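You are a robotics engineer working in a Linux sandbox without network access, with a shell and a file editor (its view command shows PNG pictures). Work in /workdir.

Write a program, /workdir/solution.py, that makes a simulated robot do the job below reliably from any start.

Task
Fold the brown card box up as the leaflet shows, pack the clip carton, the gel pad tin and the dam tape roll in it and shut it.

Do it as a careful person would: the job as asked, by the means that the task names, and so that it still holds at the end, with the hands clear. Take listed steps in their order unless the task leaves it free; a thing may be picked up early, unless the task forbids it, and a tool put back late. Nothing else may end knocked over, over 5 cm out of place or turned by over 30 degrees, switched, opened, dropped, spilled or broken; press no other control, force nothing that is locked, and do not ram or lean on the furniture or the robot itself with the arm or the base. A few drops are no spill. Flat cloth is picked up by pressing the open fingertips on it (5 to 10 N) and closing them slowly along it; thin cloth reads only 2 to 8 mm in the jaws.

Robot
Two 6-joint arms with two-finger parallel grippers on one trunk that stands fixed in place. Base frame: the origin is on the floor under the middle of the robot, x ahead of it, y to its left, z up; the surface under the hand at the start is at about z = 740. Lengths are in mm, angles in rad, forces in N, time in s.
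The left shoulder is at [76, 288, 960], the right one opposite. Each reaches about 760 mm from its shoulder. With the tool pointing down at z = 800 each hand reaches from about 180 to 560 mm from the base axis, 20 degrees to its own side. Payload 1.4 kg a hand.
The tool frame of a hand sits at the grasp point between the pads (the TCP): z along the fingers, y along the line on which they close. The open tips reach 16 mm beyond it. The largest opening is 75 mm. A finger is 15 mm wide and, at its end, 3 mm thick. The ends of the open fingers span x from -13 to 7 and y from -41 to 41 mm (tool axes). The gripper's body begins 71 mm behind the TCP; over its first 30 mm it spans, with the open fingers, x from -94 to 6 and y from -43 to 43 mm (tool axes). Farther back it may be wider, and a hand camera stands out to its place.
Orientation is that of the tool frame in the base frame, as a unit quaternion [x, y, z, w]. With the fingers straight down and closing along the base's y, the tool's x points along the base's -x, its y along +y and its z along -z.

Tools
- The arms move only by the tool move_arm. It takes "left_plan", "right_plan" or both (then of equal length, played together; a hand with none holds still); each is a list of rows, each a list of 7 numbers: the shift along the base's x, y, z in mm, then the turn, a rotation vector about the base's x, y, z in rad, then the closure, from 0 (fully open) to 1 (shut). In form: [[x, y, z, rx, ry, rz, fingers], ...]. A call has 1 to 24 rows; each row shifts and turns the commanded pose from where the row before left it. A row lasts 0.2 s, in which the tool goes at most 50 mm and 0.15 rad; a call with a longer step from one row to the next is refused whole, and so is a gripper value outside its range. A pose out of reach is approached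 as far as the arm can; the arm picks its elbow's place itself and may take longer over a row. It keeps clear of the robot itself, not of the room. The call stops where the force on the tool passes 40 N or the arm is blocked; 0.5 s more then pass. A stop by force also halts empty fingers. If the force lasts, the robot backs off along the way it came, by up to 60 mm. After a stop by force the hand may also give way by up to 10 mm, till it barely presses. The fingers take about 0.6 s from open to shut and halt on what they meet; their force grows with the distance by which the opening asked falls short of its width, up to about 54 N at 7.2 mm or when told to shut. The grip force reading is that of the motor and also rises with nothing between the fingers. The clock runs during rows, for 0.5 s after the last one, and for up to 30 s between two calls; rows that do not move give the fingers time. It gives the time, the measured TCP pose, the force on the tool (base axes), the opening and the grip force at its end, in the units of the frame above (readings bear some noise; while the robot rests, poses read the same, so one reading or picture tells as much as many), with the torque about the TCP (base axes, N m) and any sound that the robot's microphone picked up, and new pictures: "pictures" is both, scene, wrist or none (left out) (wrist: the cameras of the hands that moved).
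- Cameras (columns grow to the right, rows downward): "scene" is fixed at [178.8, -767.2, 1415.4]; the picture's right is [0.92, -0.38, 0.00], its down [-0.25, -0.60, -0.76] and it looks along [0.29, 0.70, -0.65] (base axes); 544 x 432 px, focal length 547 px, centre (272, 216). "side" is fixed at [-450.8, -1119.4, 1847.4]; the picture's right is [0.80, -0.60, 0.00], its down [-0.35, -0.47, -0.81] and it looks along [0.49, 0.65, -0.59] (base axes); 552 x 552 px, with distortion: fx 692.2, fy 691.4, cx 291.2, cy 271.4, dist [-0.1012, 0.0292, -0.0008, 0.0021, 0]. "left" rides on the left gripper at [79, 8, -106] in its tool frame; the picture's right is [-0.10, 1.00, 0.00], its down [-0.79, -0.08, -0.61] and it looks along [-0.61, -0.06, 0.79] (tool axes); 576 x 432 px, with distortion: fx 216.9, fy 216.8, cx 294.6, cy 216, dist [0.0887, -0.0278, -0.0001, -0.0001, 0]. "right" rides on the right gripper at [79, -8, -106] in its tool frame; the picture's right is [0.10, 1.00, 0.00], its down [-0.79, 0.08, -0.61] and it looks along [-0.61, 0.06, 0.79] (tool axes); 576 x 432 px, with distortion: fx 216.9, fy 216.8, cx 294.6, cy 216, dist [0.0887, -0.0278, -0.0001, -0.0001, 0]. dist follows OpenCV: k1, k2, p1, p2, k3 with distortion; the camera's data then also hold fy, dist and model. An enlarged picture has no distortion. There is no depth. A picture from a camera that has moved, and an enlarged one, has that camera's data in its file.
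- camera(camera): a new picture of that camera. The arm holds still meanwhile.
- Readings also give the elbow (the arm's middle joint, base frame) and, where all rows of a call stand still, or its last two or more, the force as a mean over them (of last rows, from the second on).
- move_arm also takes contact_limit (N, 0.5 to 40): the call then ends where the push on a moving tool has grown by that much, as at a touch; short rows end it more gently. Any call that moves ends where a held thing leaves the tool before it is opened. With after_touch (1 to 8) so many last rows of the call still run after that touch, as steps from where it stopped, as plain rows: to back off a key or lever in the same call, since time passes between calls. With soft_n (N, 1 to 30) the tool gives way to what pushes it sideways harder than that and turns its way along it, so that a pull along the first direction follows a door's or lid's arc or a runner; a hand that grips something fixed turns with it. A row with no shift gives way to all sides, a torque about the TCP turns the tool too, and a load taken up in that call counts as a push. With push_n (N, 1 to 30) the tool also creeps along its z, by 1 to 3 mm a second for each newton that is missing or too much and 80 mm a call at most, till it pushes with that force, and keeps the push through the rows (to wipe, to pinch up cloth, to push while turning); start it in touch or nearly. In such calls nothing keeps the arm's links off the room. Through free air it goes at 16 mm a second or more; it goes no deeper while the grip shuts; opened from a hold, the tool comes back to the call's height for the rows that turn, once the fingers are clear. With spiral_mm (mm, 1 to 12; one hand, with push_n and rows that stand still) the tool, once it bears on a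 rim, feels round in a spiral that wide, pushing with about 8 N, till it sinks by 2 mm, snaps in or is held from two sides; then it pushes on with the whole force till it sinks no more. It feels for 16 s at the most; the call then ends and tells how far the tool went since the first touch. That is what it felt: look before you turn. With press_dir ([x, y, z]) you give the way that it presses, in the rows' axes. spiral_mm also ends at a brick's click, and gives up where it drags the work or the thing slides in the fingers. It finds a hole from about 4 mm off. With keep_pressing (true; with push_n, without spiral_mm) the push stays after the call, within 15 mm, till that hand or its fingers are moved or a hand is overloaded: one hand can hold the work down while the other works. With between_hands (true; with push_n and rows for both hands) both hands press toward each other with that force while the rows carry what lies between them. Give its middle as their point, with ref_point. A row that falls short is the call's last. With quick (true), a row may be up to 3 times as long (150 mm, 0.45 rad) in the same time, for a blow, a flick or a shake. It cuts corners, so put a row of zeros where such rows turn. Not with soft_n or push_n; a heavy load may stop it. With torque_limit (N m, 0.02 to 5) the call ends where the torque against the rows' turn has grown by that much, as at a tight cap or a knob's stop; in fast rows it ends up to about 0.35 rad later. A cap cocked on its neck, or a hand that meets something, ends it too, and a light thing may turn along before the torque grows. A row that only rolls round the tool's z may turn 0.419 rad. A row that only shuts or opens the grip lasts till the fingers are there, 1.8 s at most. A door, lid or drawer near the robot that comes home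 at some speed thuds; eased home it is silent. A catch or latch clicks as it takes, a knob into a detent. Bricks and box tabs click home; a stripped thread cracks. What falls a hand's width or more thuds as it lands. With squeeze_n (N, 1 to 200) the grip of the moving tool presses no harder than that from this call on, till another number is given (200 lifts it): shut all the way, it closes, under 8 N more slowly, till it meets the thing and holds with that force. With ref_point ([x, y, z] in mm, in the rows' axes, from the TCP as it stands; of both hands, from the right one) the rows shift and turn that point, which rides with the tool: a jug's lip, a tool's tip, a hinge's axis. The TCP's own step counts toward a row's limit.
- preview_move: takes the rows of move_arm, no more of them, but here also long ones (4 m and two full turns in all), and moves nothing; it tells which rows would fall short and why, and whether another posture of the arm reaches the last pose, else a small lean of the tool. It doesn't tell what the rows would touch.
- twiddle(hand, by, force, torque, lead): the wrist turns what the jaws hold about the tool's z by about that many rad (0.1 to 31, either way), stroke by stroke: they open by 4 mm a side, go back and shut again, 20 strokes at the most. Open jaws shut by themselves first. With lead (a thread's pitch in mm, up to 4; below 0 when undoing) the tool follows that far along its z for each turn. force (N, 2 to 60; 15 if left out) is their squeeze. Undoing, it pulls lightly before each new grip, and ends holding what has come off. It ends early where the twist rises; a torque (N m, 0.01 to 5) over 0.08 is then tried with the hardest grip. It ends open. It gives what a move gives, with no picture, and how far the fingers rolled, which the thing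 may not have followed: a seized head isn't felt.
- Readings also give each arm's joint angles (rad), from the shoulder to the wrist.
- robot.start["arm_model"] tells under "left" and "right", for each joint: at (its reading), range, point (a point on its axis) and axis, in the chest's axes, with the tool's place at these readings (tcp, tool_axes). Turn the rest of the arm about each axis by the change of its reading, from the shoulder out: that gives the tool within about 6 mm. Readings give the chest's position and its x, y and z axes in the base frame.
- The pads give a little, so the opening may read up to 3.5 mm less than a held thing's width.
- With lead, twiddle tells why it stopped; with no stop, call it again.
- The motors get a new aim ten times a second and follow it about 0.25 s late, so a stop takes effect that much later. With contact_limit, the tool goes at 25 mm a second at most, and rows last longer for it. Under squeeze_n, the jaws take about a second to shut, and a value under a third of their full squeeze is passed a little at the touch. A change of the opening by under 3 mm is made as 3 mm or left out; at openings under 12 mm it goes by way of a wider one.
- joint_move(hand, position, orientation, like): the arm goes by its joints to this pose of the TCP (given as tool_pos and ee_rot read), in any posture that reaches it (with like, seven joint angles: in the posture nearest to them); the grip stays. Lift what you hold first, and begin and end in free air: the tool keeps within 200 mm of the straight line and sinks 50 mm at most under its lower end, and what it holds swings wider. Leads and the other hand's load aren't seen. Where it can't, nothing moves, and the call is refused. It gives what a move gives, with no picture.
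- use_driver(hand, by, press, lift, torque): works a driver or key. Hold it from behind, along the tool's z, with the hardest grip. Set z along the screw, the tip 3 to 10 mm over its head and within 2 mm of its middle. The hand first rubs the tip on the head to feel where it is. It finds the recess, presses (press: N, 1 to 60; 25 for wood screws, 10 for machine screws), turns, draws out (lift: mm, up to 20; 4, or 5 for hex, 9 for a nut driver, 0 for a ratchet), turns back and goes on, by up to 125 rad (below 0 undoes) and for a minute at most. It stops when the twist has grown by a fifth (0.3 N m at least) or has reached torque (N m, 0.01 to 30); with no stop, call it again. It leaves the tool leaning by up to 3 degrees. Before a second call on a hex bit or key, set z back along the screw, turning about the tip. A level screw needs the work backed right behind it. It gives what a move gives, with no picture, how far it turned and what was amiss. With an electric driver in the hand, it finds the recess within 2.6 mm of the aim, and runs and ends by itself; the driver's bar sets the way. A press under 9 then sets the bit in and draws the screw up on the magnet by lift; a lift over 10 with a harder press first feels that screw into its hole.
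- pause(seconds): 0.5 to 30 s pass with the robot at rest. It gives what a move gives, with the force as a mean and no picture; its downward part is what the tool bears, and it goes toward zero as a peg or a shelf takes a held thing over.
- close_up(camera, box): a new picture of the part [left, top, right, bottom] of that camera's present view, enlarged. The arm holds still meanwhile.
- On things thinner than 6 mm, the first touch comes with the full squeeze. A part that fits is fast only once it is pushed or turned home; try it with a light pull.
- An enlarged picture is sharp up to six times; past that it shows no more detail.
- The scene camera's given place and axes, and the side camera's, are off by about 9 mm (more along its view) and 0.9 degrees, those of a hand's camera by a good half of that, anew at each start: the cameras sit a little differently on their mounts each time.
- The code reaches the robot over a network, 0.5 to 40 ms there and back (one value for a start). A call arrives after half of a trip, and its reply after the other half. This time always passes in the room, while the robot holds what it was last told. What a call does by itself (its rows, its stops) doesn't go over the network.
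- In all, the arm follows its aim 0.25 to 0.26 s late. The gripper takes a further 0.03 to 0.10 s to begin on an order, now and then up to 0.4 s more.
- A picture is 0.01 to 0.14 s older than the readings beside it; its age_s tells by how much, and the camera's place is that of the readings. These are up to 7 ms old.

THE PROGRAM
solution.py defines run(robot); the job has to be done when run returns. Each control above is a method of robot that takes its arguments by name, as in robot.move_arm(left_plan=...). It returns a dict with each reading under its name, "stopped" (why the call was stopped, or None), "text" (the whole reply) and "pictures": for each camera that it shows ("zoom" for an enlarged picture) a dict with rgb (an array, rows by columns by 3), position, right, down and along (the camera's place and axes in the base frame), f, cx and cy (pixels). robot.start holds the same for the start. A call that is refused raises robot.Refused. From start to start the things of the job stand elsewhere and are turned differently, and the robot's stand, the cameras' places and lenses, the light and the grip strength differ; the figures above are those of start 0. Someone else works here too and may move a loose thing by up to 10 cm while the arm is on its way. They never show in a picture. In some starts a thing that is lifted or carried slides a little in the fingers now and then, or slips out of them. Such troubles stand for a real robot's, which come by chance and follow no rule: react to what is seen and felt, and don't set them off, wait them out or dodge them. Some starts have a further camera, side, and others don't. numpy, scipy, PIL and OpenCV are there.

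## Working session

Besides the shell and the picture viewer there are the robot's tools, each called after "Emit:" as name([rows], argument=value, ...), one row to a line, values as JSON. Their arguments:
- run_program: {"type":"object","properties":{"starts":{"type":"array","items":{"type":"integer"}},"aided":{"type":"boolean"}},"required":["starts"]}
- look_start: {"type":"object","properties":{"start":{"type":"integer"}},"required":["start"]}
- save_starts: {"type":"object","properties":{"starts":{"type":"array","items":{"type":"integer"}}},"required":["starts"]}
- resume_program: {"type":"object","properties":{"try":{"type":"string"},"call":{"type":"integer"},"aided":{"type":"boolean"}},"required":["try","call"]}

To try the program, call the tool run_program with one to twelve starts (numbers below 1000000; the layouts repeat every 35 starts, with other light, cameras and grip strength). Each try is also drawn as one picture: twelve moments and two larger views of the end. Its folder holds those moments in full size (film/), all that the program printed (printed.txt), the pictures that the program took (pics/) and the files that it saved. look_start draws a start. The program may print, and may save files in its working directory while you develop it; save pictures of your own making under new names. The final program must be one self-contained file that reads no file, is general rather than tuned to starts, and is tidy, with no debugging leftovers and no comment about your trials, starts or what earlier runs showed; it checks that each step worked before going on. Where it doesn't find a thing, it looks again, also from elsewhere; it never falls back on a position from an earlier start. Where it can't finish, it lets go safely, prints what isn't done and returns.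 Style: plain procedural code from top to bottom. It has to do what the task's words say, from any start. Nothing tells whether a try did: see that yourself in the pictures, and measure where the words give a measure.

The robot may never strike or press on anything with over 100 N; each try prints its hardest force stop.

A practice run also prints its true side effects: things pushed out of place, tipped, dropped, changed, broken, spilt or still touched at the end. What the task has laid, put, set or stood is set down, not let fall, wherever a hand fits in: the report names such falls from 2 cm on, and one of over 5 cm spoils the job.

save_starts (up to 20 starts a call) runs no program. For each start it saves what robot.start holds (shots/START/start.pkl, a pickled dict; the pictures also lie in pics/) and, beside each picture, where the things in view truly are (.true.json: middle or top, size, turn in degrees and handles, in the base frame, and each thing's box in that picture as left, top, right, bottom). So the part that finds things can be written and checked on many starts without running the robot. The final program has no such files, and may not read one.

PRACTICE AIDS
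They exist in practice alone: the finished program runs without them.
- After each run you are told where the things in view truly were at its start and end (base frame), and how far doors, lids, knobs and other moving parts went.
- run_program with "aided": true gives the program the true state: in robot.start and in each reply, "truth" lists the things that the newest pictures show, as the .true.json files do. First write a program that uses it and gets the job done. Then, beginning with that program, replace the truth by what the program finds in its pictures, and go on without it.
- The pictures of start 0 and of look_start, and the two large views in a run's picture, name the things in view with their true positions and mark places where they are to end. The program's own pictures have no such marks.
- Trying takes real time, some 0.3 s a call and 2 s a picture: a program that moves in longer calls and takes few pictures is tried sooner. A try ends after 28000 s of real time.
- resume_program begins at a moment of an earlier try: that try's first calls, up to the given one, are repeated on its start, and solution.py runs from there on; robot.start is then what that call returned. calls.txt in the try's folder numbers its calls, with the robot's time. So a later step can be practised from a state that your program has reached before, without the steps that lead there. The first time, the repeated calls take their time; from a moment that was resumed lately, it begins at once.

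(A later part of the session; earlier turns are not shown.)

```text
truly, at the end (base frame, mm): brown card box middle [395.0, -24.0, 741.0], turned 0.0 degrees; clip carton middle [438.0, -25.0, 753.0], turned -91.0 degrees; brown card box inside top [395.0, -22.0, 743.0], turned 0.0 degrees; gel pad tin middle [389.0, 2.0, 752.0], turned -169.0 degrees; dam tape roll middle [349.0, -45.0, 752.0], turned 151.0 degrees; brown card box left front ear middle [338.0, -89.0, 766.0], turned to 89.6 degrees (shut 90.0, open 0.0); brown card box wall top middle [395.0, -90.0, 791.0], turned to 88.4 degrees (shut 90.0, open 0.0); brown card box front wall middle [395.0, -93.0, 766.0], turned to 89.4 degrees (shut 90.0, open 0.0); brown card box inner wall middle [395.0, -86.0, 767.0], turned to 90.8 degrees (shut 90.0, open 0.0); brown card box lid flap middle [395.0, -81.0, 770.0], turned to 86.7 degrees (shut 90.0, open 0.0); brown card box right front ear middle [452.0, -90.0, 766.0], turned to 89.6 degrees (shut 90.0, open 0.0); brown card box left back ear middle [336.0, 42.0, 766.0], turned to 89.5 degrees (shut 90.0, open 0.0); brown card box left side middle [309.0, -23.0, 766.0], turned to 90.4 degrees (shut 90.0, open 0.0); brown card box left lid wing middle [313.0, -19.0, 772.0], turned to 88.9 degrees (shut 90.0, open 0.0); brown card box back wall middle [395.0, 47.0, 766.0], turned to 87.4 degrees (shut 90.0, open 0.0); brown card box lid middle [395.0, -16.0, 790.0], turned to 93.0 degrees (shut 90.0, open 0.0)
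truly, parts that move: brown card box right lid wing turns from 90 (shut) to 0 (open) degrees: 0 at the start, 0 to 151.4 on the way, 89 at the end; brown card box lid flap turns from 90 (shut) to 0 (open) degrees: 0 at the start, -19.5 to 117.2 on the way, 86.7 at the end; brown card box left lid wing turns from 90 (shut) to 0 (open) degrees: 0 at the start, 0 to 150.6 on the way, 88.9 at the end; brown card box lid turns from 90 (shut) to 0 (open) degrees: -0 at the start, -2.6 to 93 on the way, 93 at the end; brown card box right back ear turns from 90 (shut) to 0 (open) degrees: 0 at the start, -9.1 to 153.9 on the way, 89.4 at the end; brown card box left back ear turns from 90 (shut) to 0 (open) degrees: 0 at the start, -8 to 153.5 on the way, 89.5 at the end; brown card box back wall turns from 90 (shut) to 0 (open) degrees: -0 at the start, -1 to 90.5 on the way, 87.4 at the end; brown card box right side turns from 90 (shut) to 0 (open) degrees: -0 at the start, -0.1 to 139 on the way, 89.3 at the end
['The box is folded, packed and shut.'] drawn back 1

start 21: the program ran to its end; ended at 1174 s after 438 calls; force stops 0; side effects: none; picture: runs/086_start21/film.png
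truly, at the start (base frame, mm): brown card box middle [439.0, -103.0, 741.0], turned -85.0 degrees; clip carton middle [464.0, -298.0, 750.0], turned -149.0 degrees; brown card box inside top [440.0, -103.0, 743.0], turned -85.0 degrees; gel pad tin middle [451.0, -403.0, 749.0], turned 82.0 degrees; dam tape roll middle [440.0, 94.0, 749.0], turned 75.0 degrees; brown card box left front ear middle [335.0, 0.0, 741.0], turned to -0.0 degrees (shut 90.0, open 0.0); brown card box right front ear middle [353.0, -221.0, 741.0], turned to -0.0 degrees (shut 90.0, open 0.0); brown card box inner wall middle [290.0, -115.0, 741.0], turned to -0.0 degrees (shut 90.0, open 0.0); brown card box wall top middle [317.0, -113.0, 741.0], turned to -0.0 degrees (shut 90.0, open 0.0); brown card box left side middle [430.0, 8.0, 741.0], turned to 0.0 degrees (shut 90.0, open 0.0); brown card box front wall middle [345.0, -110.0, 741.0], turned to -0.0 degrees (shut 90.0, open 0.0); brown card box right side middle [448.0, -214.0, 741.0], turned to 0.0 degrees (shut 90.0, open 0.0); brown card box left back ear middle [522.0, 15.0, 741.0], turned to 0.0 degrees (shut 90.0, open 0.0); brown card box right back ear middle [540.0, -206.0, 741.0], turned to 0.0 degrees (shut 90.0, open 0.0); brown card box back wall middle [532.0, -95.0, 741.0], turned to -0.0 degrees (shut 90.0, open 0.0); brown card box left lid wing middle [615.0, 12.0, 741.0], turned to 0.0 degrees (shut 90.0, open 0.0)
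truly, at the end (base frame, mm): brown card box middle [384.0, -32.0, 741.0], turned -1.0 degrees; clip carton middle [429.0, -29.0, 753.0], turned -91.0 degrees; brown card box inside top [384.0, -30.0, 743.0], turned -1.0 degrees; gel pad tin middle [373.0, -6.0, 752.0], turned 83.0 degrees; dam tape roll middle [337.0, -47.0, 752.0], turned 75.0 degrees; brown card box left front ear middle [325.0, -96.0, 766.0], turned to 89.6 degrees (shut 90.0, open 0.0); brown card box wall top middle [382.0, -98.0, 791.0], turned to 90.5 degrees (shut 90.0, open 0.0); brown card box front wall middle [382.0, -101.0, 766.0], turned to 89.4 degrees (shut 90.0, open 0.0); brown card box inner wall middle [382.0, -94.0, 766.0], turned to 88.7 degrees (shut 90.0, open 0.0); brown card box lid flap middle [383.0, -90.0, 770.0], turned to 86.8 degrees (shut 90.0, open 0.0); brown card box right front ear middle [440.0, -99.0, 766.0], turned to 89.6 degrees (shut 90.0, open 0.0); brown card box left back ear middle [327.0, 36.0, 766.0], turned to 89.4 degrees (shut 90.0, open 0.0); brown card box back wall middle [386.0, 38.0, 766.0], turned to 87.4 degrees (shut 90.0, open 0.0); brown card box left side middle [297.0, -30.0, 766.0], turned to 89.4 degrees (shut 90.0, open 0.0); brown card box left lid wing middle [302.0, -26.0, 772.0], turned to 88.7 degrees (shut 90.0, open 0.0); brown card box lid middle [384.0, -25.0, 790.0], turned to 92.8 degrees (shut 90.0, open 0.0)
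truly, parts that move: brown card box left front ear turns from 90 (shut) to 0 (open) degrees: -0 at the start, -10.3 to 153.9 on the way, 89.6 at the end; brown card box right front ear turns from 90 (shut) to 0 (open) degrees: -0 at the start, -12.3 to 153.6 on the way, 89.6 at the end; brown card box inner wall turns from 90 (shut) to 0 (open) degrees: -0 at the start, -0 to 100.3 on the way, 88.7 at the end; brown card box wall top turns from 90 (shut) to 0 (open) degrees: -0 at the start, -0.5 to 98.1 on the way, 90.5 at the end; brown card box left side turns from 90 (shut) to 0 (open) degrees: 0 at the start, 0 to 139.5 on the way, 89.4 at the end; brown card box front wall turns from 90 (shut) to 0 (open) degrees: -0 at the start, -1.4 to 91.2 on the way, 89.4 at the end; brown card box right side turns from 90 (shut) to 0 (open) degrees: 0 at the start, 0 to 140.5 on the way, 89.4 at the end; brown card box left back ear turns from 90 (shut) to 0 (open) degrees: 0 at the start, -10.2 to 154.2 on the way, 89.4 at the end
['The box is folded, packed and shut.'] drawn back 0

start 22: the program ran to its end; ended at 1168 s after 433 calls; force stops 0; side effects: none; picture: runs/086_start22/film.png
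truly, at the start (base frame, mm): brown card box middle [437.0, -28.0, 741.0], turned -124.0 degrees; clip carton middle [273.0, -229.0, 750.0], turned 147.0 degrees; brown card box inside top [438.0, -29.0, 743.0], turned -124.0 degrees; gel pad tin middle [437.0, -264.0, 749.0], turned 7.0 degrees; dam tape roll middle [388.0, 196.0, 749.0], turned -92.0 degrees; brown card box inner wall middle [313.0, 55.0, 741.0], turned to -0.0 degrees (shut 90.0, open 0.0); brown card box right side middle [375.0, -120.0, 741.0], turned to 0.0 degrees (shut 90.0, open 0.0); brown card box wall top middle [336.0, 40.0, 741.0], turned to -0.0 degrees (shut 90.0, open 0.0); brown card box front wall middle [359.0, 24.0, 741.0], turned to -0.0 degrees (shut 90.0, open 0.0); brown card box left front ear middle [420.0, 117.0, 741.0], turned to -0.0 degrees (shut 90.0, open 0.0); brown card box right back ear middle [453.0, -172.0, 741.0], turned to 0.0 degrees (shut 90.0, open 0.0); brown card box right front ear middle [296.0, -67.0, 741.0], turned to -0.0 degrees (shut 90.0, open 0.0); brown card box left side middle [499.0, 65.0, 741.0], turned to 0.0 degrees (shut 90.0, open 0.0); brown card box right lid wing middle [536.0, -214.0, 741.0], turned to 0.0 degrees (shut 90.0, open 0.0); brown card box back wall middle [515.0, -80.0, 741.0], turned to -0.0 degrees (shut 90.0, open 0.0); brown card box lid middle [589.0, -129.0, 741.0], turned to -0.0 degrees (shut 90.0, open 0.0)
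truly, at the end (base frame, mm): brown card box middle [381.0, -37.0, 741.0], turned 0.0 degrees; clip carton middle [426.0, -33.0, 753.0], turned -89.0 degrees; brown card box inside top [381.0, -35.0, 743.0], turned 0.0 degrees; gel pad tin middle [371.0, -11.0, 752.0], turned -24.0 degrees; dam tape roll middle [332.0, -56.0, 752.0], turned -90.0 degrees; brown card box left front ear middle [324.0, -103.0, 766.0], turned to 89.6 degrees (shut 90.0, open 0.0); brown card box wall top middle [381.0, -103.0, 791.0], turned to 90.0 degrees (shut 90.0, open 0.0); brown card box front wall middle [381.0, -106.0, 766.0], turned to 89.4 degrees (shut 90.0, open 0.0); brown card box inner wall middle [381.0, -99.0, 766.0], turned to 89.2 degrees (shut 90.0, open 0.0); brown card box lid flap middle [381.0, -94.0, 767.0], turned to 85.5 degrees (shut 90.0, open 0.0); brown card box right front ear middle [438.0, -103.0, 766.0], turned to 89.6 degrees (shut 90.0, open 0.0); brown card box left side middle [294.0, -37.0, 766.0], turned to 90.5 degrees (shut 90.0, open 0.0); brown card box left back ear middle [322.0, 29.0, 766.0], turned to 89.5 degrees (shut 90.0, open 0.0); brown card box left lid wing middle [298.0, -32.0, 770.0], turned to 88.8 degrees (shut 90.0, open 0.0); brown card box back wall middle [381.0, 34.0, 766.0], turned to 87.5 degrees (shut 90.0, open 0.0); brown card box lid middle [381.0, -30.0, 789.0], turned to 94.2 degrees (shut 90.0, open 0.0)
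truly, parts that move: brown card box inner wall turns from 90 (shut) to 0 (open) degrees: -0 at the start, -0.1 to 110.1 on the way, 89.2 at the end; brown card box right side turns from 90 (shut) to 0 (open) degrees: 0 at the start, 0 to 140.2 on the way, 89.4 at the end; brown card box wall top turns from 90 (shut) to 0 (open) degrees: -0 at the start, -0.2 to 98.2 on the way, 90 at the end; brown card box front wall turns from 90 (shut) to 0 (open) degrees: -0 at the start, -1.6 to 90.9 on the way, 89.4 at the end; brown card box left front ear turns from 90 (shut) to 0 (open) degrees: -0 at the start, -8.7 to 153.8 on the way, 89.6 at the end; brown card box right back ear turns from 90 (shut) to 0 (open) degrees: 0 at the start, -11.7 to 151 on the way, 89.4 at the end; brown card box right front ear turns from 90 (shut) to 0 (open) degrees: -0 at the start, -11.7 to 152.2 on the way, 89.6 at the end; brown card box left side turns from 90 (shut) to 0 (open) degrees: 0 at the start, 0 to 138.7 on the way, 90.5 at the end
['The box is folded, packed and shut.'] drawn back 1

start 49: the program ran to its end; ended at 1199 s after 450 calls; force stops 0; side effects: none; picture: runs/086_start49/film.png
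truly, at the start (base frame, mm): brown card box middle [460.0, 130.0, 741.0], turned -118.0 degrees; clip carton middle [472.0, -173.0, 750.0], turned -13.0 degrees; brown card box inside top [461.0, 129.0, 743.0], turned -118.0 degrees; gel pad tin middle [486.0, -73.0, 749.0], turned -130.0 degrees; dam tape roll middle [595.0, 521.0, 749.0], turned 22.0 degrees; brown card box inner wall middle [328.0, 200.0, 741.0], turned to -0.0 degrees (shut 90.0, open 0.0); brown card box wall top middle [352.0, 187.0, 741.0], turned to -0.0 degrees (shut 90.0, open 0.0); brown card box front wall middle [377.0, 174.0, 741.0], turned to -0.0 degrees (shut 90.0, open 0.0); brown card box right front ear middle [324.0, 77.0, 741.0], turned to -0.0 degrees (shut 90.0, open 0.0); brown card box left front ear middle [428.0, 272.0, 741.0], turned to -0.0 degrees (shut 90.0, open 0.0); brown card box right side middle [407.0, 32.0, 741.0], turned to 0.0 degrees (shut 90.0, open 0.0); brown card box left side middle [512.0, 228.0, 741.0], turned to 0.0 degrees (shut 90.0, open 0.0); brown card box back wall middle [542.0, 86.0, 741.0], turned to -0.0 degrees (shut 90.0, open 0.0); brown card box right back ear middle [490.0, -12.0, 741.0], turned to 0.0 degrees (shut 90.0, open 0.0); brown card box left back ear middle [594.0, 184.0, 741.0], turned to 0.0 degrees (shut 90.0, open 0.0); brown card box lid middle [621.0, 44.0, 741.0], turned to -0.0 degrees (shut 90.0, open 0.0)
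truly, at the end (base frame, mm): brown card box middle [390.0, -31.0, 741.0], turned 0.0 degrees; clip carton middle [435.0, -30.0, 753.0], turned 90.0 degrees; brown card box inside top [390.0, -30.0, 743.0], turned 0.0 degrees; gel pad tin middle [379.0, -10.0, 752.0], turned -100.0 degrees; dam tape roll middle [337.0, -48.0, 752.0], turned -99.0 degrees; brown card box left front ear middle [332.0, -97.0, 766.0], turned to 89.6 degrees (shut 90.0, open 0.0); brown card box wall top middle [390.0, -97.0, 791.0], turned to 88.6 degrees (shut 90.0, open 0.0); brown card box front wall middle [390.0, -101.0, 766.0], turned to 89.4 degrees (shut 90.0, open 0.0); brown card box inner wall middle [390.0, -93.0, 767.0], turned to 90.5 degrees (shut 90.0, open 0.0); brown card box lid flap middle [390.0, -89.0, 770.0], turned to 86.9 degrees (shut 90.0, open 0.0); brown card box right front ear middle [447.0, -98.0, 766.0], turned to 89.6 degrees (shut 90.0, open 0.0); brown card box left side middle [303.0, -31.0, 766.0], turned to 89.3 degrees (shut 90.0, open 0.0); brown card box left lid wing middle [308.0, -26.0, 772.0], turned to 88.7 degrees (shut 90.0, open 0.0); brown card box left back ear middle [331.0, 35.0, 766.0], turned to 89.4 degrees (shut 90.0, open 0.0); brown card box lid middle [390.0, -24.0, 790.0], turned to 92.8 degrees (shut 90.0, open 0.0); brown card box back wall middle [391.0, 39.0, 766.0], turned to 87.4 degrees (shut 90.0, open 0.0)
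truly, parts that move: brown card box inner wall turns from 90 (shut) to 0 (open) degrees: -0 at the start, -0 to 110.3 on the way, 90.5 at the end; brown card box wall top turns from 90 (shut) to 0 (open) degrees: -0 at the start, -0.5 to 98.4 on the way, 88.6 at the end; brown card box front wall turns from 90 (shut) to 0 (open) degrees: -0 at the start, -1 to 90.9 on the way, 89.4 at the end; brown card box right front ear turns from 90 (shut) to 0 (open) degrees: -0 at the start, -12.7 to 153.7 on the way, 89.6 at the end; brown card box left front ear turns from 90 (shut) to 0 (open) degrees: -0 at the start, -10.4 to 153.6 on the way, 89.6 at the end; brown card box right side turns from 90 (shut) to 0 (open) degrees: 0 at the start, 0 to 140.7 on the way, 89.3 at the end; brown card box left side turns from 90 (shut) to 0 (open) degrees: 0 at the start, 0 to 139.6 on the way, 89.3 at the end; brown card box back wall turns from 90 (shut) to 0 (open) degrees: -0 at the start, -1 to 90.5 on the way, 87.4 at the end
['The box is folded, packed and shut.'] drawn back 0

start 72: the program ran to its end; ended at 1356 s after 506 calls; force stops 0; side effects: none; picture: runs/086_start72/film.png
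truly, at the start (base frame, mm): brown card box middle [410.0, 40.0, 741.0], turned -60.0 degrees; clip carton middle [284.0, -246.0, 750.0], turned -103.0 degrees; brown card box inside top [412.0, 41.0, 743.0], turned -60.0 degrees; gel pad tin middle [396.0, -265.0, 749.0], turned -176.0 degrees; dam tape roll middle [381.0, 395.0, 749.0], turned 132.0 degrees; brown card box left side middle [354.0, 136.0, 741.0], turned to -0.0 degrees (shut 90.0, open 0.0); brown card box left back ear middle [435.0, 183.0, 741.0], turned to 0.0 degrees (shut 90.0, open 0.0); brown card box left front ear middle [272.0, 89.0, 741.0], turned to -0.0 degrees (shut 90.0, open 0.0); brown card box back wall middle [491.0, 87.0, 741.0], turned to -0.0 degrees (shut 90.0, open 0.0); brown card box inner wall middle [281.0, -35.0, 741.0], turned to 0.0 degrees (shut 90.0, open 0.0); brown card box left lid wing middle [520.0, 220.0, 741.0], turned to 0.0 degrees (shut 90.0, open 0.0); brown card box wall top middle [305.0, -21.0, 741.0], turned to -0.0 degrees (shut 90.0, open 0.0); brown card box front wall middle [329.0, -7.0, 741.0], turned to -0.0 degrees (shut 90.0, open 0.0); brown card box right front ear middle [383.0, -104.0, 741.0], turned to -0.0 degrees (shut 90.0, open 0.0); brown card box lid middle [568.0, 131.0, 741.0], turned to -0.0 degrees (shut 90.0, open 0.0); brown card box right side middle [466.0, -56.0, 741.0], turned to -0.0 degrees (shut 90.0, open 0.0)
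truly, at the end (base frame, mm): brown card box middle [360.0, -119.0, 741.0], turned -11.0 degrees; clip carton middle [410.0, -122.0, 753.0], turned -102.0 degrees; brown card box inside top [360.0, -117.0, 743.0], turned -11.0 degrees; gel pad tin middle [357.0, -92.0, 752.0], turned 146.0 degrees; dam tape roll middle [307.0, -128.0, 752.0], turned 121.0 degrees; brown card box wall top middle [347.0, -183.0, 791.0], turned to 89.2 degrees (shut 90.0, open 0.0); brown card box front wall middle [347.0, -187.0, 766.0], turned to 89.4 degrees (shut 90.0, open 0.0); brown card box left front ear middle [291.0, -172.0, 766.0], turned to 89.6 degrees (shut 90.0, open 0.0); brown card box inner wall middle [348.0, -180.0, 766.0], turned to 90.0 degrees (shut 90.0, open 0.0); brown card box right front ear middle [404.0, -194.0, 766.0], turned to 89.6 degrees (shut 90.0, open 0.0); brown card box left side middle [275.0, -102.0, 766.0], turned to 89.7 degrees (shut 90.0, open 0.0); brown card box right side middle [445.0, -136.0, 766.0], turned to 89.2 degrees (shut 90.0, open 0.0); brown card box left back ear middle [315.0, -43.0, 766.0], turned to 90.6 degrees (shut 90.0, open 0.0); brown card box right back ear middle [431.0, -66.0, 766.0], turned to 91.4 degrees (shut 90.0, open 0.0); brown card box left lid wing middle [300.0, 3.0, 833.0], turned to 86.2 degrees (shut 90.0, open 0.0); brown card box lid flap middle [385.0, 7.0, 907.0], turned to 38.6 degrees (shut 90.0, open 0.0)
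truly, parts that move: brown card box left side turns from 90 (shut) to 0 (open) degrees: -0 at the start, -0 to 138.8 on the way, 89.7 at the end; brown card box left back ear turns from 90 (shut) to 0 (open) degrees: 0 at the start, -8.8 to 153.2 on the way, 90.6 at the end; brown card box left front ear turns from 90 (shut) to 0 (open) degrees: -0 at the start, -8.8 to 154 on the way, 89.6 at the end; brown card box back wall turns from 90 (shut) to 0 (open) degrees: -0 at the start, -1.1 to 90.5 on the way, 26.6 at the end; brown card box inner wall turns from 90 (shut) to 0 (open) degrees: 0 at the start, 0 to 108.7 on the way, 90 at the end; brown card box left lid wing turns from 90 (shut) to 0 (open) degrees: 0 at the start, 0 to 151 on the way, 86.2 at the end; brown card box wall top turns from 90 (shut) to 0 (open) degrees: -0 at the start, -0.4 to 94.3 on the way, 89.2 at the end; brown card box front wall turns from 90 (shut) to 0 (open) degrees: -0 at the start, -1.4 to 90.7 on the way, 89.4 at the end
['Giving up, as the box is not to be made out. Not done: shutting the lid'] drawn back 2
```

```bash
cd /workdir; python sm.py 086
```

```text
== 086_start15 29 steps; last: shut_lid lid | seen #46 0.72 383 -29 -1.5 bw=87 lid=92 lf=88 llw=90 | err -0.0 -0.2 -0.1
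  46 slide_blank [338. 0. -90: seen #7 0.11 344 -18 -88.6  | err -8.1 18.4 -15.6
  STOP 103 pry_up:1179 stopped in row 1 (left hand): the force on the tool passed its limit at 40 N 
  The box is folded, packed and shut.
== 086_start16 28 steps; last: shut_lid lid | seen #46 0.81 387 -28 -0.5 bw=87 lid=89 lf=88 | err 0.8 -0.5 0.1
  STOP 72 slide_blank:1052 None ["right hand out of reach, approached as far as the arm can: row 4 (row 4: the arm would meet the robot's body; short by
  STOP 75 back_off:733 None ["right hand out of reach, approached as far as the arm can: row 7 (row 7: the arm would meet the robot's body; short by 17.
  67 slide_blank [338. 0. -90: seen #9 0.04 337 135 55.2  | err 7.0 130.1 99.9
  318 hold_front [ 440. -150. : seen #25 0.57 442 -137 5.7 b=0 | err 0.9 -3.6 -0.0
  The box is folded, packed and shut.
== 086_start17 28 steps; last: shut_lid lid | seen #45 0.86 384 -26 -0.5 bw=87 lid=89 lf=88 | err 0.4 1.2 0.4
  STOP 268 roll_front:1295 stopped in row 4 (right hand): the force on the tool passed its limit at 40 N 
  240 roll_front front wall: seen #20 0.87 349 -3 -1.4 fw=52 wt=56 iw=62 | err 0.9 0.3 0.3 lbe:90(80)
  again 275 roll_front front wall after: seen #20 0.87 349 -3 -1.4 fw=52 wt=56 iw=62 | err 0.9 0.3 0.3 lbe:90(80)
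  275 roll_front front wall: seen #21 0.84 348 -0 -0.2 fw=89 wt=82 iw=98 rs=89 ls=91 | err 1.1 0.6 0.0 lbe:90(80)
  300 press_tabs wall top: seen #22 0.87 348 -0 -0.2 wt=90 iw=90 | err 0.9 0.5 0.2 lbe:90(80)
  325 hold_front [ 440. -150. : seen #24 0.48 442 -136 5.6 b=0 | err -0.1 -1.9 -0.5
  The box is folded, packed and shut.
== 086_start18 26 steps; last: shut_lid lid | seen #43 0.82 381 -31 -2.1 bw=87 lid=89 lf=88 | err 0.9 -0.1 0.2
  STOP 261 roll_front:1295 stopped in row 4 (right hand): the force on the tool passed its limit at 40 N 
  The box is folded, packed and shut.
== 086_start19 27 steps; last: shut_lid lid | seen #44 0.87 384 -30 -1.8 bw=87 lid=90 lf=88 | err 0.4 -0.9 -0.0 lid:90(94)
  49 slide_blank [338. 0. -90: seen #7 0.07 342 -16 -82.4  | err -24.3 -75.1 30.7
  STOP 134 pry_up:1180 stopped in row 13 (right hand): the force on the tool passed its limit at 40 N 
  301 hold_front [ 440. -150. : seen #23 0.57 439 -137 5.1 b=0 | err -0.4 -3.6 -0.4
  The box is folded, packed and shut.
== 086_start20 28 steps; last: shut_lid lid | seen #45 0.79 385 -30 -0.6 bw=86 lid=90 lf=88 | err 0.1 -0.7 -0.6
  40 slide_blank [338. 0. -90: seen #5 0.05 385 -27 -138.1  | err -25.4 -80.0 34.4
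  55 slide_blank [338. 0. -90: seen #7 0.07 342 -8 -89.1  | err -15.7 -76.6 32.5
  STOP 278 roll_front:1295 stopped in row 4 (right hand): the force on the tool passed its limit at 40 N 
  309 hold_front [ 440. -150. : seen #24 0.61 442 -137 6.1 b=0 bw=40 | err -0.7 -4.7 -0.6
  The box is folded, packed and shut.
== 086_start21 26 steps; last: shut_lid lid | seen #42 0.81 384 -26 -1.1 bw=87 lid=89 lf=88 | err 0.8 0.8 0.4
  hover #32 0.81 tin [ 455.5 -396.5  740.     0. ] err 6 1 0
  The box is folded, packed and shut.
== 086_start22 27 steps; last: shut_lid lid | seen #44 0.85 377 -32 0.4 bw=87 lid=92 lf=88 | err 0.7 0.4 0.4
  STOP 426 shut_lid:1422 None ['left hand out of reach, approached as far as the arm can: row 2 (row 2: the arm would meet the other arm; short by 6.0 m
  STOP 427 back_off:733 None ['left hand out of reach, approached as far as the arm can: row 7 (row 7: the arm would meet the other arm; short by 17.0 m
  The box is folded, packed and shut.
== 086_start49 27 steps; last: shut_lid lid | seen #43 0.76 392 -35 -0.9 bw=89 lid=88 lf=88 | err -0.1 -0.7 -0.6 lid:88(93)
  309 hold_front [ 440. -150. : seen #22 0.69 438 -139 5.2 b=0 bw=41 | err 0.7 -3.7 -0.1
  The box is folded, packed and shut.
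== 086_start72 28 steps; last: shut_lid lid | seen #49 0.22 373 -41 -11.3 bw=81 | err 16.6 77.0 -0.3 bw:81(27) lid:26(52) lf:88(39)
  390 shut_lid lid: seen #41 0.60 388 -44 -1.9 bw=63 lid=34 lf=88 | err 0.8 0.9 0.5 bw:63(50) lid:34(53) lf:88(34)
  416 shift_by_front [375. -30: seen #42 0.60 378 -34 -0.6  | err 0.5 0.6 0.3 bw:63(50) lid:34(53) lf:88(34)
  428 shut_lid lid: seen #43 0.46 383 -35 -4.5 bw=94 lid=11 | err 3.9 32.9 0.1 bw:94(51) lid:11(54) lf:88(36)
  again 452 shut_lid lid after: seen #43 0.46 383 -35 -4.5 bw=94 lid=11 | err 3.9 32.9 0.1 bw:94(51) lid:11(54) lf:88(36)
  STOP 475 shut_lid:1422 None ['left hand out of reach, approached as far as the arm can: row 3 (row 3: the arm would meet the other arm; short by 5.0 m
  STOP 476 back_off:733 None ['left hand out of reach, approached as far as the arm can: row 7 (row 7: the arm would meet the other arm; short by 14.0 m
  452 shut_lid lid: seen #44 0.24 371 -51 -11.6 bw=68 lid=37 | err 14.6 67.4 -0.6 bw:68(26) lid:37(52) lf:88(39)
  452 shut_lid lid: seen #45 0.23 370 -53 -11.3 bw=64 lid=43 | err 14.1 64.4 -0.3 bw:64(26) lid:43(52) lf:88(39)
  452 shut_lid lid: seen #46 0.31 357 -101 78.9 bw=73 | err 0.8 17.2 90.1 bw:73(27) lid:44(52) lf:88(39)
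  Drawing back: the box is not to be made out
  452 shut_lid lid: seen #47 0.24 376 -33 168.3 bw=88 lid=47 | err 19.5 85.2 179.3 bw:88(27) lid:47(52) lf:88(39)
  452 shut_lid lid: seen #48 0.15 377 -35 165.0 lid=28 | err 21.0 83.3 176.0 bw:90(27) lid:28(52) lf:88(39)
  452 shut_lid lid: seen #49 0.22 373 -41 -11.3 bw=81 | err 16.6 77.0 -0.3 bw:81(27) lid:26(52) lf:88(39)
  Giving up, as the box is not to be made out. Not done: shutting the lid
```

```bash
cd /workdir && ls && wc -l q1 q2 q3 q4 q7 q5 q8 q6 2>/dev/null || wc -l q*.py; cat b.sh mk.sh
```

```text
G.py
aid.py
an1.py
an2.py
an3.py
an4.py
an5.py
b.sh
cal.pkl
dev.py
dry.py
dv.py
e4.py
lib0.py
lib_box.py
lib_ik.py
lib_mv.py
mk.sh
o0.txt
o1.txt
obs.py
old
p1.py
p2.py
p3.py
p4.py
p5.py
pics
q1.py
q2.py
q3.py
q4.py
q5.py
q6.py
q7.py
q8.py
runs
sheet.py
shots
sm.py
sol_old.py
solution.py
start0
t.py
t10.py
t11.py
t12.py
t13.py
t14.py
t15.py
t20.py
t21.py
t22.py
t23.py
t5.py
t6.py
t7.py
t8.py
t9.py
vd.py
vi.py
vo.py
vt.py
vt2.py
x.py
x1.py
x2.py
x3.py
x4.py
x5.py
0 total
  297 q1.py
  336 q2.py
  102 q3.py
  103 q4.py
  418 q5.py
  293 q6.py
  167 q7.py
   84 q8.py
 1800 total
#!/bin/bash
cd /workdir; ./mk.sh q1.py q2.py q3.py q4.py q7.py q5.py q8.py q6.py dev.py aid.py x.py; python -m pyflakes solution.py 2>/dev/null | grep -v redefinition; python -c "import solution"
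#!/bin/bash
cat "$@" > /workdir/solution.py
```

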